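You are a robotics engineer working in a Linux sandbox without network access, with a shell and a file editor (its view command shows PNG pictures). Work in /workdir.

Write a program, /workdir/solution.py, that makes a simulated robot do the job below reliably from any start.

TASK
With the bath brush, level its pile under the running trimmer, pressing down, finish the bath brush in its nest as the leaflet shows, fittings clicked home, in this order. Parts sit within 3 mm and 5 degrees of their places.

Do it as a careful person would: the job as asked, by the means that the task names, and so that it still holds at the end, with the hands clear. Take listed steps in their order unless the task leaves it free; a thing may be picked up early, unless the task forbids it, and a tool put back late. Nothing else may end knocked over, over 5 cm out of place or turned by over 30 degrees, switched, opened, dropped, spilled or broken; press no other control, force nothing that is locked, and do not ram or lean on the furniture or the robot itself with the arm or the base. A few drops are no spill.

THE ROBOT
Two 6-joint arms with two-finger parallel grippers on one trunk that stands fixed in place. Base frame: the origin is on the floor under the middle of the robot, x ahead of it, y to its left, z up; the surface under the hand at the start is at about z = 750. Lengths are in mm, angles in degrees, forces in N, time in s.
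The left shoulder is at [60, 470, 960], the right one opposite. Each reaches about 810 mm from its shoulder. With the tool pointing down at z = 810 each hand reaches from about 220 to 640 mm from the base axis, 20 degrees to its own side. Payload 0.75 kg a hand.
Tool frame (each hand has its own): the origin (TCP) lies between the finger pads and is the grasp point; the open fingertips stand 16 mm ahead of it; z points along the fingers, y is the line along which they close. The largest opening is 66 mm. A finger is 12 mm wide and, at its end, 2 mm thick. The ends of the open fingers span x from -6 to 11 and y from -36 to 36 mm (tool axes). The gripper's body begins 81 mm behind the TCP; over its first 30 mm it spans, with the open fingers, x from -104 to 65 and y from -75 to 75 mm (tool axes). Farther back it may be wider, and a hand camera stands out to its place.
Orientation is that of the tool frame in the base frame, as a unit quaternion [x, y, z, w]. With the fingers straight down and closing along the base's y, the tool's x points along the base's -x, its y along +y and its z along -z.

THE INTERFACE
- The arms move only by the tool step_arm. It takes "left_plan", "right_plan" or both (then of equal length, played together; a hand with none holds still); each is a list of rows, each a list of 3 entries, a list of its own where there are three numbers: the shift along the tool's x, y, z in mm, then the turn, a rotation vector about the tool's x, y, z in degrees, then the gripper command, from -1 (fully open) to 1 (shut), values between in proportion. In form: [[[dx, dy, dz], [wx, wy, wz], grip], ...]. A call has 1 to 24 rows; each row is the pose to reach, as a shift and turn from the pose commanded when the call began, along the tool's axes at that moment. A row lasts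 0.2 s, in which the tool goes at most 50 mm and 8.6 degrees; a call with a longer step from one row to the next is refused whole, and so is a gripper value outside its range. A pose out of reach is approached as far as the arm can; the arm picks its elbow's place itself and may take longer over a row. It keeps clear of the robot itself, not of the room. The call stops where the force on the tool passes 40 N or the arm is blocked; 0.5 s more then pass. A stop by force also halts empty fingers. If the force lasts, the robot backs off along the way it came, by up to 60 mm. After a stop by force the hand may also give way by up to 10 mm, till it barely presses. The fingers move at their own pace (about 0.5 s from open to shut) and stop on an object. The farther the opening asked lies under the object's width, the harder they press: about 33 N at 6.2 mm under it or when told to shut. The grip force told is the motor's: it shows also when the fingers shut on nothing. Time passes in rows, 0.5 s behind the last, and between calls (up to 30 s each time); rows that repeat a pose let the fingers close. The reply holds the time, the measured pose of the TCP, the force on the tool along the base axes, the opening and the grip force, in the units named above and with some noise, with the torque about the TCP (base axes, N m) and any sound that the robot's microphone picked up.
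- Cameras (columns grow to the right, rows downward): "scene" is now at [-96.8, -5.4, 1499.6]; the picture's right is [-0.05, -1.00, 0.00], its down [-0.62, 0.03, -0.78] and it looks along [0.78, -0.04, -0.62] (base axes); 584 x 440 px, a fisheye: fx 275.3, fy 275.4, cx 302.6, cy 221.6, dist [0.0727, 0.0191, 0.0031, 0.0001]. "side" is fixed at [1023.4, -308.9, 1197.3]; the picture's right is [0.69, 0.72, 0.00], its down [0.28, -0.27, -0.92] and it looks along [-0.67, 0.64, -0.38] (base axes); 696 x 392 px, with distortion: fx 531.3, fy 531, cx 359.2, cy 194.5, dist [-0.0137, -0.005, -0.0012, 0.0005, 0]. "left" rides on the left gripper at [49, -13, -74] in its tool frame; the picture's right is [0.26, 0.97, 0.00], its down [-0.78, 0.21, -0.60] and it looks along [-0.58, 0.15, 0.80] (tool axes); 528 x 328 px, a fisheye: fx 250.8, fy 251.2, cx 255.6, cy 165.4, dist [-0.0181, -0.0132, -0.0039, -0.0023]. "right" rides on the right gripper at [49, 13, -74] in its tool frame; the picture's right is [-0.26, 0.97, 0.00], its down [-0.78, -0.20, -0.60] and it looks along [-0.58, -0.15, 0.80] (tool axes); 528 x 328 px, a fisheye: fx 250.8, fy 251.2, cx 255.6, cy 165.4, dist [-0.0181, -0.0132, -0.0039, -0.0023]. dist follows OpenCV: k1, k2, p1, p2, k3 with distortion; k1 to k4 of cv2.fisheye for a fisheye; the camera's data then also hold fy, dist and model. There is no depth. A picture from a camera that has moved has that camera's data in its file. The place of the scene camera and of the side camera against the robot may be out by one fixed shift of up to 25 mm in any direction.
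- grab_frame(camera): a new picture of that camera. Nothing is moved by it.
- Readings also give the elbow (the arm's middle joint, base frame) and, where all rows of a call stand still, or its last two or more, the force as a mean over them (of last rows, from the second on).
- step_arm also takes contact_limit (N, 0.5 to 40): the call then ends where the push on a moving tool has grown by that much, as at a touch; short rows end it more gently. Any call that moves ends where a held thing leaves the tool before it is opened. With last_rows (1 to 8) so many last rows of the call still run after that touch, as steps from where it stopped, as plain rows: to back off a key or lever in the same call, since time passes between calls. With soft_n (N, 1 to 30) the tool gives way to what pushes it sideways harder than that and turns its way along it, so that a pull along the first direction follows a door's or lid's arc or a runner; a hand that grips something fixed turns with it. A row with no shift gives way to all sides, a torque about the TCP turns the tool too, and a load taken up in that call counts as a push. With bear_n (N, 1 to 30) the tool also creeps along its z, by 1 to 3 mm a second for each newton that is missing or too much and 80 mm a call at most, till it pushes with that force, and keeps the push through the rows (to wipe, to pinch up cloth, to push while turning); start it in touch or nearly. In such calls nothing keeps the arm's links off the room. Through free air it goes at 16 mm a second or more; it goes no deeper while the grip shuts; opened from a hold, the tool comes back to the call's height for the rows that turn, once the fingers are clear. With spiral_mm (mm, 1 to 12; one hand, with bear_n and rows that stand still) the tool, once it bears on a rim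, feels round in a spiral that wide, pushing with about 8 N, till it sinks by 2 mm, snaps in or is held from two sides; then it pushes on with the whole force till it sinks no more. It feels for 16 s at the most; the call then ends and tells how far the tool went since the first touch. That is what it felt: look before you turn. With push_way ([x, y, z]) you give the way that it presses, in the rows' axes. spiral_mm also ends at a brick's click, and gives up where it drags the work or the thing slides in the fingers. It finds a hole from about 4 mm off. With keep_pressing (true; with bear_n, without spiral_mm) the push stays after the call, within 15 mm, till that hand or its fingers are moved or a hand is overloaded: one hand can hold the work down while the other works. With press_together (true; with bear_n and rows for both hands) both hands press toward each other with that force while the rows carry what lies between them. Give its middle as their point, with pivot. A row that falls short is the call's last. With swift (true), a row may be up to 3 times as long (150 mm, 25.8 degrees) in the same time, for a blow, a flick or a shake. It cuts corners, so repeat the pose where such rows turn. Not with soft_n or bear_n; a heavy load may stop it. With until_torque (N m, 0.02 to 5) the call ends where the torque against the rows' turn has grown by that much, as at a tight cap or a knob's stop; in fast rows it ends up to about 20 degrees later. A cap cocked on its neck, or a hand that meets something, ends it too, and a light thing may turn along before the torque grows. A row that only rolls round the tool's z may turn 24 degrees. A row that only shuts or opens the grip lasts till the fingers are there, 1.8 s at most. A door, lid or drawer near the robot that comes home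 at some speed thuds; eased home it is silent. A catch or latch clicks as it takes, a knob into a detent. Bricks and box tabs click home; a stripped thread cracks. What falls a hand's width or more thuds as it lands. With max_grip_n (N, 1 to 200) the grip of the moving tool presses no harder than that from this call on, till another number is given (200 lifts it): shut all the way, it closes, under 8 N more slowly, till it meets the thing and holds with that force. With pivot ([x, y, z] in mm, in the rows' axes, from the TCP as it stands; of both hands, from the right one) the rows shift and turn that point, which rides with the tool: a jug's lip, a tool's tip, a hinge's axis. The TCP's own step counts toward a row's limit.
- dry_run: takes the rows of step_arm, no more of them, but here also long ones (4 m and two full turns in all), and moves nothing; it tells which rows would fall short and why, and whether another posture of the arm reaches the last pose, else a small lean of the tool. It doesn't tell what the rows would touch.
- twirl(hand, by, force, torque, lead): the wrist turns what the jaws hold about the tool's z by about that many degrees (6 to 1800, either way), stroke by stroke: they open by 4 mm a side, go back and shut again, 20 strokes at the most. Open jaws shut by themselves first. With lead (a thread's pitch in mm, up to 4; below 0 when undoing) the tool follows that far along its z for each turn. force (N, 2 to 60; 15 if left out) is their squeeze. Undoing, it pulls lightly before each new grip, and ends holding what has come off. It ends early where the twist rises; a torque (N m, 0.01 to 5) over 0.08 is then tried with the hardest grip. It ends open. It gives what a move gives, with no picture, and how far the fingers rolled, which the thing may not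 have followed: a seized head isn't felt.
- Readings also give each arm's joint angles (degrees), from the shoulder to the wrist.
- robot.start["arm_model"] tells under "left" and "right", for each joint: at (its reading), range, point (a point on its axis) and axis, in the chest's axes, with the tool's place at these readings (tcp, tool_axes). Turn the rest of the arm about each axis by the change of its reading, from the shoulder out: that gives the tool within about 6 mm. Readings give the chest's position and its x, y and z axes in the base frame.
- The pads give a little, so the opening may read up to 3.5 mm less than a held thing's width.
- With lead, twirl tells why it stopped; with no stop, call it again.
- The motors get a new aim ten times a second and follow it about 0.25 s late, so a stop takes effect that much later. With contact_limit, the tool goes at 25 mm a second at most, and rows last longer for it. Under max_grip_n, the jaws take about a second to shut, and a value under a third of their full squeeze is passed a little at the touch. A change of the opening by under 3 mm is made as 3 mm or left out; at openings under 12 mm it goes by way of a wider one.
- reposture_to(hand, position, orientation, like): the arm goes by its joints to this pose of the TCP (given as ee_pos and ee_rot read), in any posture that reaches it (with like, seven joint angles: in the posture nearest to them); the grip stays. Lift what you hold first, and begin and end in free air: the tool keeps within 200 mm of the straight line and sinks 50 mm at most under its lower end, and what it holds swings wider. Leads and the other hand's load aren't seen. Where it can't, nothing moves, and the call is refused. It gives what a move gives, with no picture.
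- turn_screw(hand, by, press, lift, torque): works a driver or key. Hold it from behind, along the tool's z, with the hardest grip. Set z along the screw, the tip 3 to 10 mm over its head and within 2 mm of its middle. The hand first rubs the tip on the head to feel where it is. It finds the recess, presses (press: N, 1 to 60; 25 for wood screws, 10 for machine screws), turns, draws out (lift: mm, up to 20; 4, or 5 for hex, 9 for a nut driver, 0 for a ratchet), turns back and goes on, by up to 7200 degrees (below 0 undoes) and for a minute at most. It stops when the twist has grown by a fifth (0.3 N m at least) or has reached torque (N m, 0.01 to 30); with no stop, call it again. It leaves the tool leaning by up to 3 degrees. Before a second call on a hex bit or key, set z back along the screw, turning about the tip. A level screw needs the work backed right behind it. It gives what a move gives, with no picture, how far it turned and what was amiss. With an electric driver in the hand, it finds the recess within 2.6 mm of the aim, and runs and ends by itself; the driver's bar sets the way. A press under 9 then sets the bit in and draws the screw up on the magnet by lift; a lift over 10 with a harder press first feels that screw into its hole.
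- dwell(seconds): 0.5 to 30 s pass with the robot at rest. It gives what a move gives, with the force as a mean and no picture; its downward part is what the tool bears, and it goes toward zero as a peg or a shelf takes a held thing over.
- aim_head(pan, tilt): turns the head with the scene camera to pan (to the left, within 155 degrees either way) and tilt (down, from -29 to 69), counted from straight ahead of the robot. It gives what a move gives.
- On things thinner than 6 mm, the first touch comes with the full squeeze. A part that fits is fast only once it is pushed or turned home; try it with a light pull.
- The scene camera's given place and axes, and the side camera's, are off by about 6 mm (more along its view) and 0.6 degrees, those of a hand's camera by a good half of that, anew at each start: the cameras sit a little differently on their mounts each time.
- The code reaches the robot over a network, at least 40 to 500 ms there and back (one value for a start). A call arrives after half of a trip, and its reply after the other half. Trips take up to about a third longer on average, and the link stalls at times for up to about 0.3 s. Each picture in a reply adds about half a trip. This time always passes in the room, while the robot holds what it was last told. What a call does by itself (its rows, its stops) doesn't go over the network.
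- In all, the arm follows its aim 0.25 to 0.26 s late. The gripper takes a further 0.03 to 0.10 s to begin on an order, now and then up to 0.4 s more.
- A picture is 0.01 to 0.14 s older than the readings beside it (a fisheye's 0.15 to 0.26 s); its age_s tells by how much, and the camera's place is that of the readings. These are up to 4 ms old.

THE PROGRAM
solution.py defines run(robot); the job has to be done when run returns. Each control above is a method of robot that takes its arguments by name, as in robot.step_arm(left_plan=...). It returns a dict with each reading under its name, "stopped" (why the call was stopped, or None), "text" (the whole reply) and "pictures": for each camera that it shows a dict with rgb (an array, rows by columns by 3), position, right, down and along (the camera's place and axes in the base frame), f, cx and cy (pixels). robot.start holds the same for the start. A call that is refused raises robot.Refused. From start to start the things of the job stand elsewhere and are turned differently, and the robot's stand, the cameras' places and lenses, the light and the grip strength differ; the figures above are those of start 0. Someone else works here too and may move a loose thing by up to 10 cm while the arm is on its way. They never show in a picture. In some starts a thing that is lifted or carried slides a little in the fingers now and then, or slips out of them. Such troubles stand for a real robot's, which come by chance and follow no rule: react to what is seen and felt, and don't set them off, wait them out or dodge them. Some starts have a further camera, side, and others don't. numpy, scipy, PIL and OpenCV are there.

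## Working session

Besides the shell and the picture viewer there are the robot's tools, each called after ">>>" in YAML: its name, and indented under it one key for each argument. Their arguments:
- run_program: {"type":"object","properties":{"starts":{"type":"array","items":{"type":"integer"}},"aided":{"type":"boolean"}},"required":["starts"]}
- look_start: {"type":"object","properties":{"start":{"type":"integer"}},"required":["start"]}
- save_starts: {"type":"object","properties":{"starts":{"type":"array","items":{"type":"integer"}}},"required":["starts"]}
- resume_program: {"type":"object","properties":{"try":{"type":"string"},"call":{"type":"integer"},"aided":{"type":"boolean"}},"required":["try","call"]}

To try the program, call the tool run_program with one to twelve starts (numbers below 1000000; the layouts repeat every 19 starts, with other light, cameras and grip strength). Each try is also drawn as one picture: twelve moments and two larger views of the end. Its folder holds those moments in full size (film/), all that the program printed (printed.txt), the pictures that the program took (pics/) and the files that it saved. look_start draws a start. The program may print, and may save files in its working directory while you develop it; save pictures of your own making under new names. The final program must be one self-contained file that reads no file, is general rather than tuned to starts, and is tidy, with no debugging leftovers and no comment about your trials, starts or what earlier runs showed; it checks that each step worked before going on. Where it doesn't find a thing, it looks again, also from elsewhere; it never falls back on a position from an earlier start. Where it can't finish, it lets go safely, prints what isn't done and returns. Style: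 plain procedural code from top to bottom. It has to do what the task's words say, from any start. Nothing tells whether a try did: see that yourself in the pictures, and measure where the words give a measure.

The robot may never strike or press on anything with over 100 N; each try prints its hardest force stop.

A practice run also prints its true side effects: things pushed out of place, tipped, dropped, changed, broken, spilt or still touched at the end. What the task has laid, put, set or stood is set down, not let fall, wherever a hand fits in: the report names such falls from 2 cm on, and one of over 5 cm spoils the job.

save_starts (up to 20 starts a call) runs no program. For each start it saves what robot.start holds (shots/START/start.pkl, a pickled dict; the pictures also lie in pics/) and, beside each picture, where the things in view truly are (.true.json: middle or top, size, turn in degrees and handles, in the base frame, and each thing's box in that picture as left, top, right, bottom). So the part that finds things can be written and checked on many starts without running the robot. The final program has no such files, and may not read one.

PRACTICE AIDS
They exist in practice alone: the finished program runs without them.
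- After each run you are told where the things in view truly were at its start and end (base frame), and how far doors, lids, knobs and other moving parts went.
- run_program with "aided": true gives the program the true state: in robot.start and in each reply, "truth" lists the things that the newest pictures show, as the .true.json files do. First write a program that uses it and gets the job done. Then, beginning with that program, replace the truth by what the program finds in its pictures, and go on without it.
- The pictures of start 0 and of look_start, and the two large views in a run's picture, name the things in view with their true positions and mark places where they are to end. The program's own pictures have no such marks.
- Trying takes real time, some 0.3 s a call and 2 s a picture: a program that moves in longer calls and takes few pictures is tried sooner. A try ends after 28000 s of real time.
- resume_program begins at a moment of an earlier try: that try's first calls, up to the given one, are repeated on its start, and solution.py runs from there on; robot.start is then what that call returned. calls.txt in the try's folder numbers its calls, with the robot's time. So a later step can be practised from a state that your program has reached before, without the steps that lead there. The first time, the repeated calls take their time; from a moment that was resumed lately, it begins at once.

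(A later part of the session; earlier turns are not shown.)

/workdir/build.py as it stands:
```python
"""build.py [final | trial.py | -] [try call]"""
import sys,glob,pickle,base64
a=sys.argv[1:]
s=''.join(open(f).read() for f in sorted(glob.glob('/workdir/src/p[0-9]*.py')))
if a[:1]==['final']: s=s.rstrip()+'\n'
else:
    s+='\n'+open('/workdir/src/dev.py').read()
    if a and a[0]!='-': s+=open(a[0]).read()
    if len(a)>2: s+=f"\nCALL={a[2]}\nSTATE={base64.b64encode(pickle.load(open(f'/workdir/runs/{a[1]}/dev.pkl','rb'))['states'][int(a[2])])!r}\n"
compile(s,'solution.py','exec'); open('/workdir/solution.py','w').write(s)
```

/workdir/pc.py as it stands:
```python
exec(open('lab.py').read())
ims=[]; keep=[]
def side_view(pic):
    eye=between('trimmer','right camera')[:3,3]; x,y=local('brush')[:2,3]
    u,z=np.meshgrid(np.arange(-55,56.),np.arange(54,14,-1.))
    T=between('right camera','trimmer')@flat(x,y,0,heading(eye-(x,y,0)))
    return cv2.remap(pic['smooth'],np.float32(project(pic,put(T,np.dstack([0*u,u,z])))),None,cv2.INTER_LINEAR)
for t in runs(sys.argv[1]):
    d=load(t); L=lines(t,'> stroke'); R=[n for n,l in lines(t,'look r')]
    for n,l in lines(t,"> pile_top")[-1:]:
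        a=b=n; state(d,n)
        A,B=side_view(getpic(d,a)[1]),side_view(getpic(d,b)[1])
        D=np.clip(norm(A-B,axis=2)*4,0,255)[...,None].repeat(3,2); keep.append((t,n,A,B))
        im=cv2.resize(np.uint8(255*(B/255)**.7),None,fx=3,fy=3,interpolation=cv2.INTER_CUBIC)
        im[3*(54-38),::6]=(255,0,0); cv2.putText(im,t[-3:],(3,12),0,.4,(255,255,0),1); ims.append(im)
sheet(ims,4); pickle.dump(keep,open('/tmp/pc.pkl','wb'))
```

```bash
cd /workdir; cat src/p1_shapes.py src/p2_see.py
```

```text
"""Level the pile of a bath brush under the trimmer, then finish the brush in its nest.

Wire models of the things are fitted to the edges in the pictures. One Kalman filter holds
their poses together with the errors of the arms and cameras. The arms are moved by their
joints, with sag, friction and the wanted push added to each command.
Lengths are in mm, angles in degrees and forces in N; a pose is a 4 x 4 matrix.
"""
from contextlib import suppress

import cv2
import numpy as np
from numpy.linalg import inv, norm
from scipy.spatial import ConvexHull
from scipy.spatial.transform import Rotation as Rot

RAD = np.pi / 180
HANDS = ('left', 'right')
SIDE = {'left': -1.0, 'right': 1.0}
BENCH_Z, BOARD_Z, TRIMMER_Z = 750.0, 766.0, 990.0
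S = {}  # all that is known during a run


class Trouble(Exception):
    """A step cannot be done."""


# ---------------------------------------------------------------- poses

def frame(p=(0, 0, 0), R=np.eye(3)):
    p = np.asarray(p, float)
    T = np.zeros(np.broadcast_shapes(p.shape[:-1], R.shape[:-2]) + (4, 4))
    T[..., :3, :3], T[..., :3, 3], T[..., 3, 3] = R, p, 1
    return T


def turn(axes, *angles):
    angles = np.stack(np.broadcast_arrays(*angles), -1).astype(float)
    R = Rot.from_euler(axes, angles.reshape(-1, len(axes)), degrees=True).as_matrix()
    return frame(R=R.reshape(angles.shape[:-1] + (3, 3)))


def flat(x=0.0, y=0.0, z=0.0, yaw=0.0):
    return frame(np.stack(np.broadcast_arrays(x, y, z), -1)) @ turn('Z', yaw)


def up(dz):
    return flat(z=dz)


def nudge(d):
    return frame(d[:3], Rot.from_rotvec(d[3:] * RAD).as_matrix())


def gap(T):
    return np.r_[T[:3, 3], Rot.from_matrix(T[:3, :3]).as_rotvec() / RAD]


def put(T, P):
    return np.asarray(P, float) @ T[:3, :3].T + T[:3, 3]


def heading(v):
    return np.arctan2(v[1], v[0]) / RAD


def lean(T):
    return np.arccos(np.clip(T[..., 2, 2], -1, 1)) / RAD


def grid(*values):
    return [a.ravel() for a in np.meshgrid(*values)]


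def lacking(*amounts):
    return (np.maximum(amounts, 0) ** 2).sum(0)


def adjoint(T):
    """Takes a small motion in the axes of T to the axes that T is given in."""
    A = np.zeros((6, 6))
    A[:3, :3] = A[3:, 3:] = T[:3, :3]
    A[:3, 3:] = np.cross(T[:3, 3], T[:3, :3].T).T * RAD
    return A


# ---------------------------------------------------------------- shapes

def ring(r, z, x=0.0, y=0.0, n=32):
    a = np.arange(n) * 2 * np.pi / n
    return np.c_[x + r * np.cos(a), y + r * np.sin(a), np.full(n, float(z))]


def rect(x0, x1, y0, y1, z):
    return np.array([[x0, y0, z], [x1, y0, z], [x1, y1, z], [x0, y1, z]], float)


def solid(tone, *points):
    """A convex body. Its outline is sought in that tone; with no tone it only hides others."""
    v = np.vstack(points).astype(float)
    hull = ConvexHull(v)
    edges, faces = [], []
    for f, (corners, neighbours) in enumerate(zip(hull.simplices, hull.neighbors)):
        for k, g in enumerate(neighbours):
            if g > f and hull.equations[f, :3] @ hull.equations[g, :3] < 0.99999:
                edges.append(np.delete(corners, k))
                faces.append(hull.equations[[f, g]])
    planes = np.unique(hull.equations.round(4), axis=0)
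    return dict(tone=tone, v=v, e=np.array(edges), faces=np.array(faces), planes=planes)


def box(tone, x0, x1, y0, y1, z0, z1):
    return solid(tone, rect(x0, x1, y0, y1, z0), rect(x0, x1, y0, y1, z1))


def post(tone, r, z0, z1, x=0.0, y=0.0, n=32):
    return solid(tone, ring(r, z0, x, y, n), ring(r, z1, x, y, n))


def mark(tone, v, closed=True):
    """A line or the rim of a hole on a face."""
    i = np.arange(len(v) if closed else len(v) - 1)
    return dict(tone=tone, v=v, e=np.c_[i, (i + 1) % len(v)])


def finger(side):
    """A finger, from the middle of its tip's inner edge."""
    tip = [[5.05, 0, 0], [-5.05, 0, 0], [5.05, 1, 0], [-5.05, 1, 0],
           [8.12, 1.62, -15], [8.12, 7.32, -15], [-10.27, 1.39, -15], [-10.27, 5.2, -15]]
    blade = [[8.5, 1.2, -14.6], [8.5, 7.7, -14.6], [-10.7, 1, -14.6], [-10.7, 5.6, -14.6],
             [15.5, 5.5, -50.8], [15.5, 22.4, -50.8], [-28.7, 6.3, -67.8], [-28.7, 20, -67.8]]
    knuckle = [ring(8.6, y, 14.7, -66.8, 12)[:, [0, 2, 1]] for y in (5, 26)]
    knuckle.append([[13.7, 4, -47], [13.7, 20, -47], [-10, 4, -52], [-30.4, 5, -66], [-30.4, 26, -66]])
    mirror = np.array([1, side, 1])
    return [solid('dark', mirror * tip), solid(None, mirror * blade), solid(None, mirror * np.vstack(knuckle)),
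            box(None, -21, 17, 5 * side, 26 * side, -97, -67)]


NEST = flat(-165.1, -54.8)
PINS = put(NEST, [(x, side * y, 0) for x, y in ((-33.8, 33.7), (33.8, 33.7), (165.6, 22.6)) for side in (-1, 1)])
HANDLE_TOP, TRAY_TOP = 18.0, 8.0
PAD_X, GRIP_X, RIVET_PITCH, EYELET_X = 64.0, 124.3, 27.5, 181.6
TABLE = np.array([[-231.8, -107, 0], [-245.8, 35.5, 0], [-135.6, 132.2, 0], [146, 133.7, 0], [143, -83, 0]])
TOMMY_BAR = np.array([[-169, 127, 57], [-180, 192, 57], [-131, 192, 57], [-131, 127, 57]])
CARD = np.array([[0, -208, 4], [0, 208, 4], [151, 208, 264], [151, -208, 264]])

# Where the parts are first looked for, in the axes of the board.
LAID_OUT = {'brush': (-164.5, 52.4), 'grip': (144.8, -54.8), 'rivet 1': (95, 15), 'rivet 2': (145, 15),
            'rivet 3': (195, 15), 'pad': (95, 70), 'eyelet': (145, 70), 'loop': (195, 70)}
FITTINGS = list(LAID_OUT)[2:]

# What the things look like. The origin of a loose part is the middle of its foot (the brush:
# of its head), that of the board lies in its top, that of the trimmer on its table under the drum.
LOOKS = {
    'finger -': finger(-1),
    'finger +': finger(1),
    'board': [box('wood', -229, 229, -109, 109, -16, 0), box('dark', 74.7, 214.5, -4.8, 89.9, 0, TRAY_TOP),
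              mark('line', put(NEST, ring(41.7, 0.4, n=64))),
              mark('line', put(NEST, rect(38, 194.6, -16.7, 16.7, 0.4)), closed=False)]
             + [post('grey', 3.6, 0, 7, x, y) for x, y, _ in PINS]
             + [mark('dark', ring(r, TRAY_TOP, *LAID_OUT[name])) for name, r in zip(FITTINGS, (3, 3, 3, 3.8, 5.5))],
    'brush': [box('blue', 38, 195.1, -16.7, 16.7, 0, HANDLE_TOP), post('blue', 41.6, 0, 18),
              solid(None, ring(38, 16), ring(47, 46)),
              mark('dark', ring(3.8, HANDLE_TOP, PAD_X)), mark('dark', ring(5.45, HANDLE_TOP, EYELET_X))]
             + [mark('dark', ring(3.0, HANDLE_TOP, GRIP_X + k * RIVET_PITCH)) for k in (-1, 0, 1)],
    'grip': [box('brown', -41.6, 41.6, -12, 12, 0, 11)]
            + [mark('dark', ring(3.25, 11, k * RIVET_PITCH)) for k in (-1, 0, 1)],
    'rivet': [post('brass', 5.7, 22.8, 27.6), post('brass', 2.75, 0, 22.8), mark('brass', ring(5.7, 27.6))],
    'pad': [post('red', 9.7, 11.7, 19.5), post('red', 3.5, 0, 11.7)],
    'eyelet': [post('any', 9, 17.3, 22.4), post('steel', 5.3, 0, 17.3),
               mark('dark', ring(3.1, 22.4)), mark('grey', ring(9.05, 22.4))],
    'loop': [solid('white', *[ring(8.8 + 2.2 * np.cos(a), 2.2 * np.sin(a), 0, 24.5)[:, [0, 2, 1]]
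                              for a in np.linspace(-np.pi / 2, np.pi / 2, 7)]),
             post('white', 5.85, 14, 16), post('white', 3, 0, 14)],
    'trimmer': [solid('any', TABLE, TABLE - (0, 0, 5)),
                solid('dark', *[ring(20, y, 0, 54)[:, [0, 2, 1]] for y in (-66, 66)]),
                box('dark', -34, 25, -84, 84, 76, 104.5), box('light', -65.8, 23, -105, 88, 104.5, 111.7),
                box('any', -131.7, 130, 126.2, 203, 27.8, 85), post('red', 10.6, -185, 146.5, -109.5, 177.3),
                box('green', -128.8, 130, 145.5, 212.5, 146.5, 167.7), post('green', 36, -186, -6, -28.7, 4),
                post('green', 90, 20.7, 153, -12.4, 318.3), post('dark', 84.6, -120, 20.7, -12.4, 318.3),
                solid('green', *[ring(r, z, 9.3, 177.8) for r, z in ((62, 237), (66, 243), (62, 249))]),
                solid('dark', *[ring(15.3, x, 13.6, 218)[:, [2, 0, 1]] for x in (159, 167)]),
                post(None, 44, -240, -56, -285, 132.5)],
    'leaflet': [solid('light', CARD, CARD + (2, 0, -1))],
}

# What the arms have to keep clear of. The stacks of brushes stand at the trimmer's foot.
BULK = {
    'room': [box(None, -900, 2000, -2000, 2000, 0, BENCH_Z), box(None, -400, 175, -700, 700, 0, 836),
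             box(None, -200, -20, -90, 90, 0, 1600)]
            + [post(None, 85, 0, 1000, 60, y, 8) for y in (-470, 470)],
    'board': [box(None, -230, 230, -110, 110, -40, 0), box(None, 75, 215, -5, 90, -20, TRAY_TOP)]
             + [post(None, 4, -20, 7, x, y, 8) for x, y, _ in PINS],
    'leaflet': [solid(None, CARD + (0, 0, 4), CARD + (3, 0, 4), CARD * (1.15, 1, 0))],
    'trimmer': [solid(None, TABLE, TABLE - (0, 0, 12)), box(None, -66, 30, -110, 130, 80, 115),
                box(None, -131, 130, 126, 205, 28, 250), solid(None, TOMMY_BAR, TOMMY_BAR + (0, 0, 10)),
                post(None, 13, -240, 28, -105, 176, 8), post(None, 98, -240, 160, -12, 318, 8),
                post(None, 48, -240, -56, -285, 132.5, 8), post(None, 48, -240, -104, -289, 318, 8),
                post(None, 48, -240, -194, -335, 8, 8), box(None, -235, 200, -420, 420, -240, -150)],
    'brush': [post(None, 48, 0, 46, n=8), box(None, 0, 196, -17, 17, 0, HANDLE_TOP)],
    'grip': [box(None, -42, 42, -12, 12, 0, 11)],
    'rivet': [post(None, 6, 0, 28, n=8)],
    'pad': [post(None, 10, 0, 20, n=8)],
    'eyelet': [post(None, 9, 0, 23, n=8)],
    'loop': [box(None, -11, 11, -5, 5, 0, 36)],
}


def kind(name):
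    return name[-8:] if 'finger' in name else name.split()[0]


# ---------------------------------------------------------------- edges in a picture

# A thing stands out from what lies behind it in one of these mixes of red, green and blue.
TONES = {'any': [(0, 0, 0)], 'line': [(0, 0, 0)], 'dark': [(-.5, -.5, -.5)], 'light': [(.3, .5, .7)],
         'blue': [(-1, 0, 1)], 'wood': [(1, 0, -1)], 'brown': [(0, -1, -.6)], 'red': [(1, -1, 0)],
         'green': [(-1.5, 1.5, 0)], 'grey': [(-1, 0, 1.3)], 'brass': [(.6, .3, -1.7), (.5, .1, 0)],
         'steel': [(1.6, 0, -.8), (.3, .5, .7)], 'white': [(.3, .5, .7), (-.15, -.25, -.35)]}

# How much blue there is in a part's colour for its red.
BLUENESS = {'brush': 1.7, 'grip': 0.52, 'rivet': 0.26, 'pad': 0.34, 'eyelet': 0.92, 'loop': 0.95}


def bend(pic, t):
    k, t2 = pic['dist'], np.minimum(t * t, 1.8)
    return 1 + t2 * (k[0] + t2 * (k[1] + t2 * (k[2] + t2 * k[3])))


def project(pic, X):
    """Pixels of points given in the axes of a fisheye camera."""
    r = np.hypot(X[..., 0], X[..., 1]) + 1e-9
    t = np.minimum(np.arctan2(r, X[..., 2]), 1.35)
    d = t * bend(pic, t) / r
    return np.stack([pic['f'] * X[..., 0] * d + pic['cx'], pic['fy'] * X[..., 1] * d + pic['cy']], -1)


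def on_level(pic, uv, z):
    """Where the rays of pixels meet the level z."""
    x, y = (uv[..., 0] - pic['cx']) / pic['f'], (uv[..., 1] - pic['cy']) / pic['fy']
    t = d = np.hypot(x, y) + 1e-9
    for _ in range(10):
        t = d / bend(pic, t)
    T = world(pic['camera'])
    ray = np.stack([x / d * np.sin(t), y / d * np.sin(t), np.cos(t)], -1) @ T[:3, :3].T
    return T[:3, 3] + ray * (z - T[2, 3]) / np.minimum(ray[..., 2:], -1e-3)


def hidden(part, eye, P):
    normals = part['planes'][:, :3]
    a, b = normals @ eye + part['planes'][:, 3] + 0.15, (P - eye) @ normals.T
    t = -a / np.where(b == 0, 1e-9, b)
    return np.where(b < 0, t, 0).max(1) < np.where(b >= 0, t, 1).min(1, initial=1)


def contour(pic, part, T):
    """Points a few pixels apart on the contour of a part, with their pixels and outward normals."""
    v, e, eye = put(T, part['v']), part['e'], inv(T)[:, 3]
    if 'faces' in part:
        front = part['faces'] @ eye > 0
        e = e[front[:, 0] != front[:, 1]]
    t = np.linspace(0, 1, 17)[:, None]
    fine = v[e[:, 0], None] * (1 - t) + v[e[:, 1], None] * t
    fine /= norm(fine, axis=2, keepdims=True)
    arc = np.r_[0, np.cumsum(norm(np.diff(fine, axis=1), axis=2))] * pic['f']
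    t, i = np.modf(np.interp(np.arange(1, arc[-1], np.clip(arc[-1] / 50, 2, 4)), arc, np.arange(len(arc)) / 16))
    a, b = v[e[i.astype(int)].T]
    X = a + (b - a) * t[:, None]
    uv = project(pic, X)
    n = (project(pic, X + (b - a) * 1e-3) - uv)[:, ::-1] * (1, -1)
    inward = project(pic, X + (v.mean(0) - X) * 1e-3) - uv
    n *= np.where((inward * n).sum(1) > 0, -1, 1)[:, None] / (norm(n, axis=1)[:, None] + 1e-12)
    return X, uv, n


def outline(pic, names):
    """The points of the named things' contours that should show in the picture."""
    back = inv(world(pic['camera']))
    poses = {name: back @ world(name) for name in S['shown']}
    rows = []
    for name in names:
        for part in LOOKS[kind(name)]:
            if part['tone']:
                X, uv, n = contour(pic, part, poses[name])
                rows.append((X, uv, n) + tuple(np.full(len(X), a) for a in (name, part['tone'], len(rows))))
    o = dict(zip(('X', 'uv', 'n', 'name', 'tone', 'part'), map(np.concatenate, zip(*rows))))
    size = np.array(pic['rgb'].shape[1::-1])
    ok = (o['X'][:, 2] > 0.58 * norm(o['X'], axis=1)) & ((o['uv'] > 4) & (o['uv'] < size - 5)).all(1)
    for name, T in poses.items():
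        T = inv(T)
        P = put(T, o['X'])
        for part in LOOKS[kind(name)]:
            if 'planes' in part:
                ok[ok] = ~hidden(part, T[:3, 3], P[ok])
    return {key: value[ok] for key, value in o.items()}


def edges(pic, o, reach):
    """For each point of an outline: how far out the best edge lies (pixels), and how clear it is."""
    s = np.arange(-reach - 2, reach + 2.01, 0.5)
    profile = 0
    for k in (-1.5, 0, 1.5):
        m = np.float32((o['uv'] + o['n'][:, ::-1] * (k, -k))[:, None] + s[:, None] * o['n'][:, None])
        profile = profile + cv2.remap(pic['smooth'], m, None, cv2.INTER_LINEAR, borderMode=cv2.BORDER_REPLICATE) / 3
    fall, s = profile[:, 2:-6] - profile[:, 6:-2], s[5:-5]
    sig = (np.array([(TONES[tone] * 2)[:2] for tone in o['tone']]) @ fall.transpose(0, 2, 1)).max(1)
    plain, line = o['tone'] == 'any', o['tone'] == 'line'
    sig[plain] = norm(fall[plain], axis=2)
    light = profile[line].sum(2)
    sig[line] = np.minimum(light[:, :-8], light[:, 8:]) - light[:, 4:-4]
    sig /= profile.mean((1, 2))[:, None] + 30
    a, b, c = sig[:, :-2], sig[:, 1:-1], sig[:, 2:]
    merit = np.sqrt(np.maximum(b, 0)) * ((b >= a) & (b > c)) * np.exp(-0.5 * (s / reach) ** 2)
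    best = np.arange(len(merit)), merit.argmax(1)
    a, b, c = a[best], b[best], c[best]
    off = s[best[1]] + 0.25 * np.clip((a - c) / np.minimum(a - 2 * b + c, -1e-9), -1, 1)
    return off, np.clip((b - 0.04) / 0.10, 0, 1) * (merit[best] > 0)


def nearness(pic, tone):
    """Half-size maps for 12 directions: how near an edge of that tone lies."""
    if tone not in pic:
        img = cv2.GaussianBlur(pic['smooth'], (0, 0), 0.7)
        level = cv2.blur(img.mean(2), (9, 9)) + 30
        g = img @ np.float32([(1 / 3,) * 3] if tone in ('any', 'line') else TONES[tone]).T
        gx, gy, xx, xy, yy = (np.atleast_3d(cv2.Sobel(g, -1, *order)) / level[..., None]
                              for order in ((1, 0), (0, 1), (2, 0), (1, 1), (0, 2)))
        maps = []
        for u, v, _ in ring(1, 0, n=12).tolist():
            m = -gx * u - gy * v
            if tone == 'line':
                m = 2 * (xx * u * u + 2 * xy * u * v + yy * v * v) - abs(m)
            else:
                m = (abs(m) if tone == 'any' else m) - abs(gx * v - gy * u)
            m = cv2.dilate(np.clip((m.max(2) - 0.08) / 0.2, 0, 1), np.ones((5, 5)))[::2, ::2]
            m = cv2.GaussianBlur(m, (0, 0), 1.3) - 0.6 * cv2.blur(m, (17, 17))
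            maps.append(np.pad(m[1:-1, 1:-1], 1))
        pic[tone] = np.array(maps)
    return pic[tone]


def search(pic, o, T, spread, n=1000):
    """The motion (in the axes T, drawn with that covariance) that lays an outline best on the edges."""
    rng = S['rng']
    some = rng.permutation(len(o['X']))[:150]
    tones, tone = np.unique(o['tone'][some], return_inverse=True)
    maps = np.array([nearness(pic, t) for t in tones])
    way = np.round(heading(o['n'][some].T) / 30).astype(int) % 12
    P, root = put(inv(T), o['X'][some]), np.linalg.cholesky(spread)
    draws = np.vstack([np.zeros(6), rng.normal(size=(2 * n, 6))])
    for k in range(6):
        d = draws @ root.T
        R = T[:3, :3] @ Rot.from_rotvec(d[:, 3:] * RAD).as_matrix()
        X = np.float32(P @ R.transpose(0, 2, 1) + put(T, d[:, :3])[:, None])
        uv = np.clip(project(pic, X) / 2 + 0.5, 0, np.array(maps.shape[:1:-1]) - 1).astype(int)
        merit = maps[tone, way, uv[..., 1], uv[..., 0]].mean(1) - 0.003 * (draws ** 2).sum(1)
        best = draws[np.argsort(-merit)[:40]]
        draws = np.vstack([best, rng.choice(best, n) + rng.normal(size=(n, 6)) * 0.5 * 0.62 ** k])
    return root @ best[0]


# ---------------------------------------------------------------- what is where

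def place(name, parent, T, sd=(0,) * 6):
    """Enter a pose in the filter, or start it afresh: T in its parent's axes, unsure by sd in its own."""
    if name in S['nodes']:
        at = S['nodes'][name]['at']
    else:
        at = slice(len(S['x']), len(S['x']) + 6)
        S['x'], S['cov'] = np.pad(S['x'], (0, 6)), np.pad(S['cov'], (0, 6))
    S['nodes'][name] = dict(parent=parent, T=T, at=at)
    S['x'][at] = S['cov'][at] = S['cov'][:, at] = 0
    doubt(name, sd)
    if kind(name) in LOOKS and name not in S['shown']:
        S['shown'].append(name)


def doubt(name, sd, keep=1.0, axes=np.eye(4)):
    """Make a pose less sure by sd, which counts in the given axes (seen from its own)."""
    at, root = S['nodes'][name]['at'], adjoint(axes) * sd
    S['x'][at] *= keep
    S['cov'][at] *= keep
    S['cov'][:, at] *= keep
    S['cov'][at, at] += root @ root.T


def belief():
    return {key: S[key].copy() for key in ('nodes', 'x', 'cov', 'shown')}


def restore(kept):
    S.update({key: value.copy() for key, value in kept.items()})


def local(name):
    node = S['nodes'][name]
    x = S['x'][node['at']]
    if name.endswith('joints'):
        return arm(kind(name), S['q'][kind(name)] + x)
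    return node['T'] @ nudge(x)


def holder(name):
    return S['nodes'][name]['parent']


def world(name):
    return np.eye(4) if name == 'room' else world(holder(name)) @ local(name)


def between(a, b):
    return inv(world(a)) @ world(b)


def rides_on(name, other):
    return name == other or name != 'room' and rides_on(holder(name), other)


def riders(name):
    return [other for other in S['shown'] if rides_on(other, name)]


def twists(name):
    """How the pose moves, in the room's axes, with each entry of the filter's state."""
    if name == 'room':
        return np.zeros((6, len(S['x'])))
    node = S['nodes'][name]
    J, A = twists(node['parent']), adjoint(world(name))
    if name.endswith('joints'):
        A = A @ jacobian(kind(name), S['q'][kind(name)] + S['x'][node['at']])
    J[:, node['at']] = A
    return J


def align(pic, name, n=1000):
    """Lay a thing, with all that rides on it, roughly on the picture."""
    o = outline(pic, riders(name))
    if len(o['X']) >= 8:
        J = adjoint(inv(world(name))) @ (twists(name) - twists(pic['camera']))
        spread = J @ S['cov'] @ J.T + 1e-6 * np.eye(6)
        d = search(pic, o, between(pic['camera'], name), spread, n)
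        S['x'] += S['cov'] @ J.T @ np.linalg.solve(spread, d)


def fit(pic, names=None, rough=(), n=1000, loosen=(0,) * 6, reach=6):
    """Update the filter from a picture. Tells for each thing what share of its outline was found."""
    names, prior, cov = names or S['shown'], S['x'].copy(), S['cov']
    for name in rough:
        align(pic, name, n)
        doubt(name, loosen)
    for reach in [r for r in (8, 6, 4, 3, 2, 2) if rough or r <= reach]:
        o = outline(pic, names)
        if len(o['X']) < 8:
            S['x'] = prior
            return dict.fromkeys(names, 0.0)
        off, clear = edges(pic, o, reach)
        g = np.stack([((project(pic, o['X'] + e / 100) - o['uv']) * o['n']).sum(1) * 100 for e in np.eye(3)], 1)
        G = np.c_[g, np.cross(o['X'], g) * RAD] @ adjoint(inv(world(pic['camera'])))
        weight = clear / (1 + (off / (0.3 * reach)) ** 2) / max(1, reach / 3) ** 2
        weight /= 1 + np.bincount(o['part'])[o['part']] / 25
        A, b, eye = np.zeros_like(cov), 0, twists(pic['camera'])
        for name in np.unique(o['name']):
            m, J = o['name'] == name, twists(name) - eye
            # Blur and glare shift all edges of a part alike.
            alike = (o['part'][m] == o['part'][m, None]) * weight[m]
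            GW = G[m].T * weight[m] @ (np.eye(m.sum()) - alike / (alike.sum(1, keepdims=True) + 3))
            A += J.T @ GW @ G[m] @ J
            b = b + J.T @ GW @ off[m]
        after = np.linalg.solve(np.eye(len(cov)) + cov @ A, cov)
        S['x'] = prior + after @ (b + A @ (S['x'] - prior))
    S['cov'] = (after + after.T) / 2
    found = clear * (abs(off) < 1.3)
    return {name: found[o['name'] == name].sum() / max(8, (o['name'] == name).sum()) for name in names}


def camera_pose(pic):
    axes = np.array([pic['right'], pic['down'], pic['along']], float).T
    return frame(pic['position'], Rot.from_matrix(axes).as_matrix())


def picture(camera):
    reply = S['robot'].grab_frame(camera=camera)
    listen(reply)
    pic = dict(reply['pictures'][camera], camera=camera + ' camera')
    pic['dist'] = [float(k) for k in pic['dist']]
    pic['smooth'] = cv2.GaussianBlur(np.float32(pic['rgb']), (0, 0), 0.7)
    if camera in HANDS:
        note_pose(camera, camera_pose(pic) @ inv(frame(TIPS) @ S['nodes'][pic['camera']]['T']), S['q'][camera])
    else:
        S['nodes'][pic['camera']]['T'] = camera_pose(pic)
    return pic


def patches(pic, colour, z):
    """The largest near patches of a colour, as poses on the level z with x along their length."""
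    img = pic['smooth']
    bright = img[img.sum(2) > np.percentile(img.sum(2), 75)]
    r, g, b = (img / np.median(bright, axis=0)).transpose(2, 0, 1)
    mask = {'blue': (b > 1.35 * r + 0.03) & (b > 1.15 * g), 'green': (g > 1.3 * r + 0.02) & (g > 0.95 * b)}[colour]
    _, label, stats, _ = cv2.connectedComponentsWithStats(
        cv2.morphologyEx(np.uint8(mask), cv2.MORPH_OPEN, np.ones((3, 3))))
    poses = []
    for k in 1 + np.argsort(-stats[1:, cv2.CC_STAT_AREA])[:4]:
        P = on_level(pic, np.argwhere(label == k)[:, ::-1], z)
        middle, (length, width), yaw = cv2.minAreaRect(np.float32(P[:, :2]))
        if norm(middle) < 1300:
            poses.append(flat(*middle, z, yaw + 90 * (width > length)))
    return poses


def own_colour(pic, name):
    """Whether the picture shows a part's colour just inside its outline."""
    o = outline(pic, [name])
    u, v = np.int32(o['uv'] - 2 * o['n'] + 0.5)[o['part'] == 0].T
    r, _, b = pic['smooth'][v, u].T + 1
    return len(u) > 0 and abs(np.log(np.median(b / r) / BLUENESS[kind(name)])) < 0.5


def seek(pic, name, guesses, sd, enough, parent='room', n=1000):
    """Try a thing at several poses and keep the one that fits best. Tells how well."""
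    before, best, best_share = belief(), None, -1
    for T in guesses:
        own_sd = (np.reshape(sd, (2, 3)) @ T[:3, :3] ** 2).ravel()
        place(name, parent, inv(world(parent)) @ T, own_sd)
        share = np.mean(list(fit(pic, riders(name), [name], n, 5 * own_sd).values()))
        if share > best_share and (name not in LAID_OUT or own_colour(pic, name)):
            best, best_share = belief(), share
        restore(before)
        if best_share > enough:
            break
    restore(best or before)
    return best_share
```

```bash
cd /workdir; cat src/p3_move.py src/p4_start.py
```

```text
# ---------------------------------------------------------------- the arms

UPPER, FORE, WRIST, KINK = 305.85, 300.0, 199.7, 11.23
LOW = np.array([-170, -95, 19, -80, -60, -165.0])
HIGH = np.array([170, 70, 160, 80, 122, 165.0])
STIFF = np.array([43, 265, 227, 10.6, 37, 10.4]) * 1000 * RAD  # N mm for each degree off the command
STICK = np.array([0.31, 0.5, 0.46, 0.14, 0.11, 0.3])  # degrees that friction holds a joint back
TIPS = np.array([4.7, 0, 13.6])  # from the TCP to the middle of the fingertips, the origin of a hand


def arm(h, q):
    """The tool in the axes of the shoulder, for one set of joint angles or many."""
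    q, s = np.moveaxis(q, -1, 0), SIDE[h]
    return (turn('ZY', s * q[0], q[1] + KINK) @ up(UPPER) @ turn('Y', q[2] - KINK) @ up(FORE)
            @ turn('ZYZ', s * q[3], q[4], s * q[5]) @ up(WRIST))


def jacobian(h, q):
    return np.array([gap(T) for T in inv(arm(h, q)) @ arm(h, q + np.eye(6) / 100)]).T * 100


def misreading(h):
    return S['x'][S['nodes'][h + ' joints']['at']]


def hand_at(h, q):
    """Where the hand truly is when its joints read q."""
    return world(h + ' shoulder') @ arm(h, q + misreading(h)) @ between(h + ' joints', h)


def posture(h, T):
    """The joint angles that bring the tool to T, in the axes of the shoulder, or near it."""
    x, y, z = np.moveaxis(T[..., :3, 3] - WRIST * T[..., :3, 2], -1, 0)
    stretched = (UPPER + FORE) * np.cos((LOW[2] + misreading(h)[2] - KINK) * RAD / 2)
    d = np.clip(np.sqrt(x * x + y * y + z * z), 10, stretched)
    waist, slope = heading((x, y)), heading((z, np.hypot(x, y)))
    u = np.arccos((UPPER ** 2 + d * d - FORE ** 2) / (2 * UPPER * d)) / RAD
    f = np.arccos((FORE ** 2 + d * d - UPPER ** 2) / (2 * FORE * d)) / RAD
    M, s = inv(turn('ZY', waist, slope + f)) @ T, SIDE[h]
    # A nearly straight wrist does not swing sideways; the waist makes up for that.
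    a, b = M[..., 0, 2], M[..., 1, 2]
    roll = heading((a * a + 0.03 * np.exp(-25 * (a * a + b * b)), a * b))
    M = turn('Z', -roll) @ M
    waist = waist + heading((norm(T[..., :2, 3], axis=-1), WRIST * M[..., 1, 2]))
    q = [s * waist, slope - u - KINK, u + f + KINK, s * roll,
         heading((M[..., 2, 2], M[..., 0, 2])), s * heading((M[..., 1, 1], M[..., 1, 0]))]
    return np.stack(q, -1)


def joints_for(h, T):
    """What the joints have to read for the hand to be truly at T (one pose or many)."""
    T = inv(world(h + ' shoulder')) @ T @ between(h, h + ' joints')
    T[..., 3] += (T - arm(h, posture(h, T)))[..., 3]
    return posture(h, T) - misreading(h)


def strain(q):
    """By how many degrees the joints lie outside their working range."""
    return (np.maximum(LOW - q, 0) + np.maximum(q - HIGH, 0)).sum(-1)


def shortfall(h, q, T):
    """By how much the joint angles q miss the pose T or their working range."""
    return strain(q) + norm((hand_at(h, q) - T)[..., :3, :] * (20, 20, 20, 1), axis=(-2, -1))


def give(h, q, force, point=TIPS):
    """How far the joints yield to a force (room axes) at a point of the tool."""
    f = arm(h, q + misreading(h))[:3, :3].T @ force
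    return np.r_[f / RAD, np.cross(point, f)] @ jacobian(h, q + misreading(h)) / STIFF


def sag(h, q):
    """How far the joints yield to the weight of the arm and its load."""
    upper, fore = np.sin((q[1] + KINK) * RAD), np.sin((q[1] + q[2]) * RAD)
    own = np.array([0, 0.85 * upper + 0.25 * fore, 0.3 * fore, 0, 0, 0]) + give(h, q, (0, 0, -3), (-15, 0, -90))
    if held(h) == 'brush':
        return own + give(h, q, (0, 0, -1.2), put(between(h + ' joints', 'brush'), (55, 0, 10)))
    return own


def command(h, q, way=0, force=(0, 0, 0)):
    """The command under which the joints, moving that way, come to read q and the fingertips push with a force."""
    bent = sag(h, q)
    friction = np.maximum(STICK, bent * (0, 0.65, 0, 0, 0, 0))
    return q - bent - S['lag'][h] + friction * way + give(h, q, force)


def note_pose(h, T, q):
    """Take over a reading of the tool's pose; it is finer than the joints' own readings q."""
    J, w = jacobian(h, q), np.array([1, 1, 1, 0.3, 0.3, 0.3])
    miss = gap(inv(S['nodes'][h + ' shoulder']['T'] @ arm(h, q)) @ T)
    q = q + np.linalg.solve(J.T * w @ J + 0.02 * np.eye(6), J.T * w @ miss)
    keep = np.exp(-norm(q - S['q'].get(h, q)) / 60 - 0.01)
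    doubt(h, np.sqrt(1 - keep ** 2) * np.array([1, 1, 1, 0.25, 0.25, 0.25]), keep)
    S['q'][h] = q


def listen(reply):
    heard = reply['text'].partition('heard')[2].partition('\n')[0]
    S['clicked'] |= 'snap' in heard or 'click' in heard


def note(reply):
    S['reply'] = reply
    listen(reply)
    for h in HANDS:
        T = frame(reply[h + '_ee_pos'], Rot.from_quat(reply[h + '_ee_rot']).as_matrix())
        note_pose(h, T, np.delete(reply[h + '_joint angles'], 2))
        for sign, side in (('-', -1), ('+', 1)):
            place(f'{h} finger {sign}', h, flat(y=side * width(h) / 2), (0.1, 0.4, 0.1, 0.2, 0.1, 0.1))


def width(h):
    return S['reply'][h + '_width']


def held(h):
    return next((name for name in LAID_OUT if S['nodes'].get(name, {}).get('parent') == h), None)


def cut(h, a, b):
    """The way from one joint command to another, in steps that fit into a row."""
    step = gap(inv(arm(h, a)) @ arm(h, b))
    cuts = int(max(norm(step[:3]) / 48, norm(step[3:]) / 8.3, abs(b - a).max() / 12))
    stops = np.linspace(a, b, cuts + 2)
    return [q for leg in zip(stops, stops[1:]) for q in cut(h, *leg)] if cuts else [b]


def play(h, commands):
    """Send joint commands, one for each row. False if the arm was stopped."""
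    aims = [S['aim'][h]]
    for q in commands:
        aims += cut(h, aims[-1], q)
    for i in range(0, len(aims) - 1, 24):
        poses = arm(h, np.array(aims[i:i + 25]))
        rows = [[d[:3].tolist(), d[3:].tolist(), S['grip'][h]] for d in map(gap, inv(poses[0]) @ poses[1:])]
        note(S['robot'].step_arm(**{h + '_plan': rows}))
        if S['reply']['stopped'] or 'out of reach' in S['reply']['text']:
            S['aim'][h] = S['q'][h]
            S['adrift'].add(h)
            return False
    S['aim'][h] = aims[-1]
    return True


def anchor(h):
    """Rows count from the last command, which a stop changes: set it anew, in free air."""
    if h in S['adrift']:
        S['adrift'].remove(h)
        S['aim'][h] = command(h, S['q'][h])
        T = S['nodes'][h + ' shoulder']['T'] @ arm(h, S['aim'][h])
        note(S['robot'].reposture_to(hand=h, position=T[:3, 3].tolist(), like=list(S['reply'][h + '_joint angles']),
                                     orientation=Rot.from_matrix(T[:3, :3]).as_quat().tolist()))


def paced(h, path, speed):
    """A joint path cut into rows that start and end softly; speed is a share of the fastest."""
    T = arm(h, path)
    turned = Rot.from_matrix((inv(T[:-1]) @ T[1:])[:, :3, :3]).magnitude() / RAD
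    step = np.max([norm(np.diff(T[:, :3, 3], axis=0), axis=1) / 42, turned / 7.5,
                   abs(np.diff(path, axis=0)).max(1) / 9], axis=0)
    done = np.r_[0, np.cumsum(step / speed + 1e-6)]
    pace = np.ones(1) if done[-1] < 0.5 else np.r_[0.5, np.ones(int(done[-1] - 0.25)), 0.55, 0.2]
    at = np.cumsum(pace) / pace.sum() * done[-1]
    return np.stack([np.interp(at, done, joint) for joint in path.T], 1)


def follow(h, rows, forces):
    """Make the joints read these rows, while the fingertips push with these forces (room axes)."""
    last, way, commands = S['q'][h], np.zeros(6), []
    for q, force in zip(rows, forces):
        pull = q + give(h, q, force)
        moved = abs(pull - last) > 0.05
        way, last = np.where(moved, np.sign(pull - last), way), np.where(moved, pull, last)
        commands.append(command(h, q, way, force))
    return play(h, commands + commands[-1:])


def drive(h, path, speed=1.0, push=(0, 0, 0), learn=0.0):
    """Go along a joint path. In free air, the share learn of the miss goes to correct later commands."""
    rows = paced(h, np.vstack([S['q'][h], path]), speed)
    S['lag'][h] *= np.exp(-abs(rows[-1] - S['q'][h]) / 150)
    free = follow(h, rows, [push] * len(rows))
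    if free:
        S['lag'][h] += learn * np.clip(S['q'][h] - rows[-1], -0.8, 0.8)
    return free


def through(h, poses):
    """The joint path through poses that lie close together."""
    path = joints_for(h, poses)
    jump = abs(np.diff(path, axis=0, prepend=[S['q'][h]])).max()
    if jump > 90 or shortfall(h, path, poses).max() > strain(S['q'][h]) + 20:
        raise Trouble(f'the {h} arm cannot reach')
    return path


def line(h, *poses):
    """The joint path that takes the hand straight from pose to pose."""
    legs = zip((world(h),) + poses, poses)
    return through(h, np.array([a @ nudge(gap(inv(a) @ b) * t) for a, b in legs for t in np.linspace(0.1, 1, 10)]))


def settle(h, T, within):
    """Correct the hand till it stands at T."""
    for near in np.linspace(within, 1.7 * within, 8):
        path = line(h, T)
        miss = gap(inv(hand_at(h, path[-1])) @ world(h))
        if norm(miss * (1, 1, 1, 0.4, 0.4, 0.6)) < near or not drive(h, path, 0.3, learn=0.15):
            break


def lift(h, by):
    drive(h, line(h, up(by) @ world(h)), 0.1 if held(h) else 0.4)
    anchor(h)


def jaws(h, opening):
    """Open or shut the fingers, with no push left on the arm."""
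    S['grip'][h] = float(np.clip(1 - opening / 33, -1, 1))
    play(h, [command(h, S['q'][h])] * 3)


# ---------------------------------------------------------------- keeping clear

FINGER_BALLS = np.array([[2.5, 1, -3, 3], [-2.5, 1, -3, 3], [4, 3, -13, 4], [-5, 3, -13, 4], [5, 7, -25, 6],
                         [-8, 6, -25, 6], [6, 11, -39, 8], [-11, 9, -39, 8], [8, 15, -56, 12], [-15, 13, -56, 11],
                         [11, 15, -70, 13], [-17, 15, -70, 13], [-2, 15, -87, 20]])
BODY_BALLS = np.array([[-4, y, -110, 23] for y in (-58, -30, 0, 30, 58)] + [[-6, 0, z, 30] for z in (-143, -178)]
                      + [[-87, 0, -117, 31], [-54, 0, -138, 22], [-19, -66, -104, 11], [-19, 66, -104, 11]], float)
PART_BALLS = {'brush': [[x, y, z, 14] for z in (14, 33) for x, y, _ in ring(31, 0, n=8)]
                       + [[x, y, 9, 9] for x in range(57, 196, 26) for y in (-8, 8)],
              'grip': [[x, y, 5.5, 5.5] for x in (-36, 0, 36) for y in (-7, 7)]}


def obstacles(without=None, above=0):
    """The faces of all bulk in the room that reaches above a level, ten for each body."""
    bodies = []
    for name in ['room'] + S['shown']:
        if name != without and not any(rides_on(name, h) for h in HANDS):
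            T = world(name)
            bodies += [np.resize(part['planes'], (10, 4)) @ inv(T) for part in BULK[kind(name)]
                       if put(T, part['v'])[:, 2].max() > above]
    return np.float32(bodies).transpose(1, 0, 2)


def hand_balls(h, opening, name=None, T=None):
    """Balls (x, y, z, radius) that fill the hand, and the part that it holds at T."""
    one = FINGER_BALLS + (0, opening / 2, 0, 0)
    balls = [BODY_BALLS, one, one * (1, -1, 1, 1), [[47, 14 * SIDE[h], -97, 14]]]
    if name:
        part = np.array(PART_BALLS.get(name, [[0, 0, 4, 4]]), float)
        balls.append(np.c_[put(T, part[:, :3]), part[:, 3]])
    return np.vstack(balls)


def room_round(T, balls, faces):
    """The least room round the balls, for each of many poses."""
    P = np.float32((T @ np.c_[balls[:, :3], np.ones(len(balls))].T).transpose(1, 0, 2).reshape(4, -1))
    outside = faces[0] @ P
    for face in faces[1:]:
        np.maximum(outside, face @ P, out=outside)
    return (outside.min(0).reshape(len(T), -1) - balls[:, 3]).min(1)


def clearance(h, q, balls, faces):
    """The least room round the hand and the forearm, for each of many sets of joint angles."""
    waist, shoulder, elbow = (q + misreading(h)).T[:3]
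    forearm = (world(h + ' shoulder') @ turn('ZY', SIDE[h] * waist, shoulder + KINK) @ up(UPPER)
               @ turn('Y', elbow - KINK))
    along = np.array([[0, y, z, 21 if z else 32] for z in range(0, 301, 30) for y in (-14, 14)])
    return np.minimum(room_round(hand_at(h, q), balls, faces), room_round(forearm, along, faces))


def route(h, start, goal):
    """A joint path, bent as far as is needed to keep clear of the room."""
    name, t = held(h), np.linspace(0, 1, 25)
    opening = max(width(h), 33 * (1 - S['grip'][h]))
    balls, faces = hand_balls(h, opening, name, name and local(name)), obstacles()
    straight = np.linspace(start, goal, len(t))
    waves = np.sin(np.pi * np.outer(t, (1, 2, 3))) / (1, 2, 3)
    ends = clearance(h, straight[[0, -1]], balls, faces)
    climb = min(150, norm(goal - start))
    wanted = np.minimum(25, np.minimum(ends[0] + climb * t, ends[1] + climb * (1 - t)) - 2)
    bends = np.zeros((1, 3, 6))
    for k in range(20):
        paths = straight + waves @ bends
        short = np.maximum(wanted - clearance(h, paths.reshape(-1, 6), balls, faces).reshape(-1, len(t)), 0)
        cost = norm(np.diff(paths, axis=1), axis=2).sum(1) + (short ** 2).sum(1) / 3 + 10 * strain(paths).sum(1)
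        cost += norm(np.diff(arm(h, paths)[..., :3, 3], axis=1), axis=2).sum(1) / 3
        order = np.argsort(cost)[:5]
        if short[order[0]].max() < 5 and (k == 0 or k > 4):
            break
        fresh = S['rng'].normal(size=(45, 3, 6)) * (1, 1, 1, 0, 1, 0.5) * (2 + climb / 12) * 0.88 ** k
        bends = np.vstack([bends[order], S['rng'].choice(bends[order], 45) + fresh])
    if (wanted - short[order[0]]).min() < min(3, ends.min() - 5):
        raise Trouble(f'no free way for the {h} arm')
    return paths[order[0]]


def travel(h, T, speed=1.0):
    """Go to a pose through free air."""
    goal = joints_for(h, T)
    if shortfall(h, goal, T) > 20:
        raise Trouble(f'the {h} arm cannot reach')
    for _ in range(3):
        anchor(h)
        if drive(h, route(h, S['q'][h], goal), speed, learn=0.15):
            return
        if 'out of reach' not in S['reply']['text']:
            break
    raise Trouble(f'the {h} arm was stopped on its way')


# ---------------------------------------------------------------- the first look round

REST = np.array([75, -30, 108, 0, 95, 30.0])
HEAD_VIEWS = ((12, 44), (0, 52), (28, 40), (-20, 44))


def wake(robot):
    """Start the filter, draw both arms back, and learn how the hands' cameras see the fingers."""
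    S.update(robot=robot, nodes={}, x=np.zeros(0), cov=np.zeros((0, 0)), shown=[], q={}, aim={}, adrift=set(HANDS),
             grip=dict.fromkeys(HANDS, -1.0), lag={h: np.zeros(6) for h in HANDS}, clicked=False,
             reached=-np.inf, rng=np.random.default_rng(0))
    S['taken from'] = {name: ('board', flat(*at)) for name, at in LAID_OUT.items()}
    start = robot.start
    place('scene camera', 'room', camera_pose(start['pictures']['scene']), (14, 14, 14, 0.5, 0.5, 0.5))
    for h in HANDS:
        hand = frame(start[h + '_ee_pos'], Rot.from_quat(start[h + '_ee_rot']).as_matrix()) @ frame(TIPS)
        place(h + ' shoulder', 'room', flat(60, -470 * SIDE[h], 960), (2, 2, 2, 0.2, 0.2, 0))
        place(h + ' joints', h + ' shoulder', None, (1.3, 1.5, 2.5, 2.8, 2.5, 3))
        place(h + ' flange', h + ' joints', frame(TIPS), (1.2, 1.2, 1.5, 0.3, 0.3, 0))
        place(h, h + ' flange', np.eye(4), (1, 1, 1, 0.25, 0.25, 0.25))
        place(h + ' camera', h, inv(hand) @ camera_pose(start['pictures'][h]), (2.3, 2.3, 4.8, 0.3, 0.3, 0.3))
    note(start)
    for h in HANDS:
        # The joints' errors largely cancel at the fingertips.
        J = (adjoint(inv(world(h))) @ twists(h))[:3]
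        S['cov'] -= S['cov'] @ J.T @ inv(J @ S['cov'] @ J.T + 50 * np.eye(3)) @ J @ S['cov']
        see_fingers(h)


def see_fingers(h):
    """The fingers' edges are those that stay while the arm draws back and the background changes."""
    anchor(h)
    pics, path = [picture(h)], [S['q'][h] - (0, 10, 0, 0, 0, 0)]
    for pitch in (65, 5, 35, REST[4]):
        drive(h, path + [np.r_[REST[:4], pitch, REST[5]]])
        pics, path = pics + [picture(h)], []
    lasting = np.mean([np.maximum(nearness(pic, 'any'), nearness(pic, 'grey')) for pic in pics], 0)
    align(dict(pics[0], dark=lasting), h, 3000)
    if max(min(fit(pic, [h + ' finger -', h + ' finger +'], reach=3).values()) for pic in pics) < 0.3:
        raise Trouble(f'the {h} camera does not show the fingers')
    doubt(h + ' camera', (0.3, 0.3, 0.6, 0, 0, 0))


def rest(h):
    if abs(S['q'][h] - REST).max() > 5:
        travel(h, hand_at(h, REST))


def brushes(pic, level):
    """The poses on a level that would make the blue patches of a picture the brush's handle."""
    return [T @ turn('Z', yaw) @ flat(-95, 0, -12) for T in patches(pic, 'blue', level + 12) for yaw in (0, 180)]


def survey():
    """Find the board, the trimmer and the leaflet with the head's camera."""
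    place('board', 'room', np.eye(4))
    for name in ('brush', 'grip'):
        place(name, 'board', flat(*LAID_OUT[name]), (1, 1, 0.1, 0.1, 0.1, 1))
    for pan, tilt in HEAD_VIEWS:
        note(S['robot'].aim_head(pan=pan, tilt=tilt))
        before, pic = belief(), picture('scene')
        boards = [T @ inv(local('brush')) for T in brushes(pic, BOARD_Z)]
        if seek(pic, 'board', boards * 2, (15, 15, 0, 0, 0, 3), 0.72) > 0.5:
            trimmers = [flat(*T[:2, 3] - (0, y), TRIMMER_Z)
                        for T in patches(pic, 'green', TRIMMER_Z + 60) for y in (270, 190)]
            if seek(pic, 'trimmer', trimmers, (45, 45, 1, 0.1, 0.1, 4), 0.5, n=2000) > 0.42:
                break
        restore(before)
    else:
        raise Trouble('the board or the trimmer is not to be seen')
    x, y = world('board')[:2, 3]
    beside = flat(x - 95, y + 500, BENCH_Z)
    if seek(pic, 'leaflet', [beside] * 2, (25, 30, 0, 0, 0, 5), 0.5) < 0.25:
        place('leaflet', 'room', beside @ flat(y=-20))
    for name in FITTINGS:
        place(name, 'board', flat(*LAID_OUT[name]), (1, 1, 0.1, 0.1, 0.1, 1))
    fit(pic, [name for name in S['shown'] if 'finger' not in name])
    for h in HANDS:
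        look(h, 'board')
```

```bash
cd /workdir; python pc.py 067; ls runs | tail -15
```

```text
065_start314
065_start315
066_start307
067_start316
067_start317
067_start318
067_start319
067_start320
067_start321
067_start322
067_start323
067_start326
067_start328
067_start333
067_start334
```

View /tmp/m.jpg

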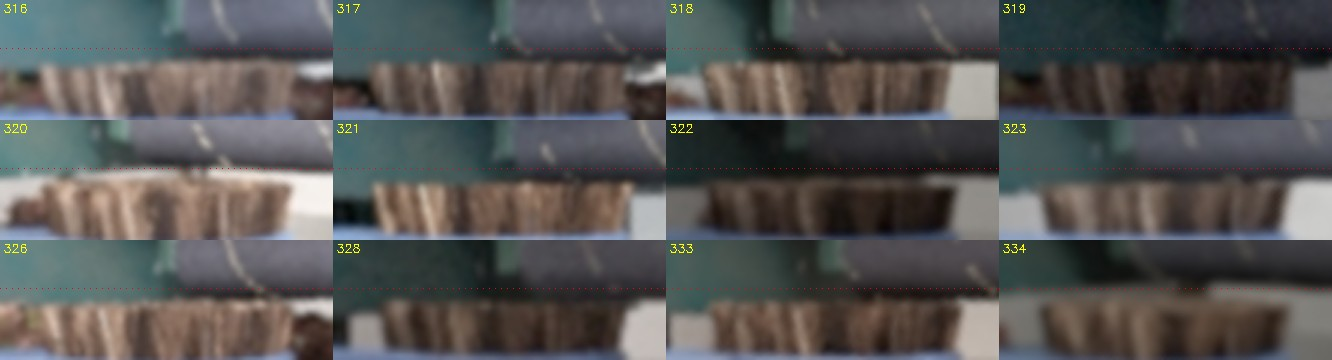

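```bash
cd /workdir; python build.py final; wc solution.py; grep -n "print(\|open(\|pickle\|truth\|import " solution.py; python - <<'E'
import ast,builtins,re
src=open('/workdir/solution.py').read()
t=ast.parse(src)
top=[]
for n in t.body:
    if isinstance(n,(ast.FunctionDef,ast.ClassDef)): top.append(n.name)
    elif isinstance(n,ast.Assign):
        for x in ast.walk(n.targets[0]):
            if isinstance(x,ast.Name): top.append(x.id)
used={x.id for x in ast.walk(t) if isinstance(x,ast.Name) and isinstance(x.ctx,ast.Load)}
print('unused',[n for n in top if n not in used])
stored={x.id for x in ast.walk(t) if isinstance(x,ast.Name) and isinstance(x.ctx,ast.Store)}|{a.arg for x in ast.walk(t) if isinstance(x,ast.arguments) for a in x.args+([x.vararg] if x.vararg else [])}|{x.name for x in ast.walk(t) if isinstance(x,(ast.FunctionDef,ast.ClassDef))}
print('undefined',[n for n in used if n not in stored and not hasattr(builtins,n)])
print(max(len(l) for l in src.splitlines()))
E
```

```text
 1708 10902 75605 solution.py
8:from contextlib import suppress
10:import cv2
11:import numpy as np
12:from numpy.linalg import inv, norm
13:from scipy.spatial import ConvexHull
14:from scipy.spatial.transform import Rotation as Rot
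1688:            print(f'Mishap: {trouble}')
1704:        print(f'Stopped: {trouble}. Not done:', '; '.join(step[0] for step in steps))
1708:        print(f'The hands are not clear: {trouble}')
unused ['run']
undefined ['np', 'norm', 'trouble', 'shaken', 'ConvexHull', 'inv', 'cv2', 'suppress', 'Rot']
122
```

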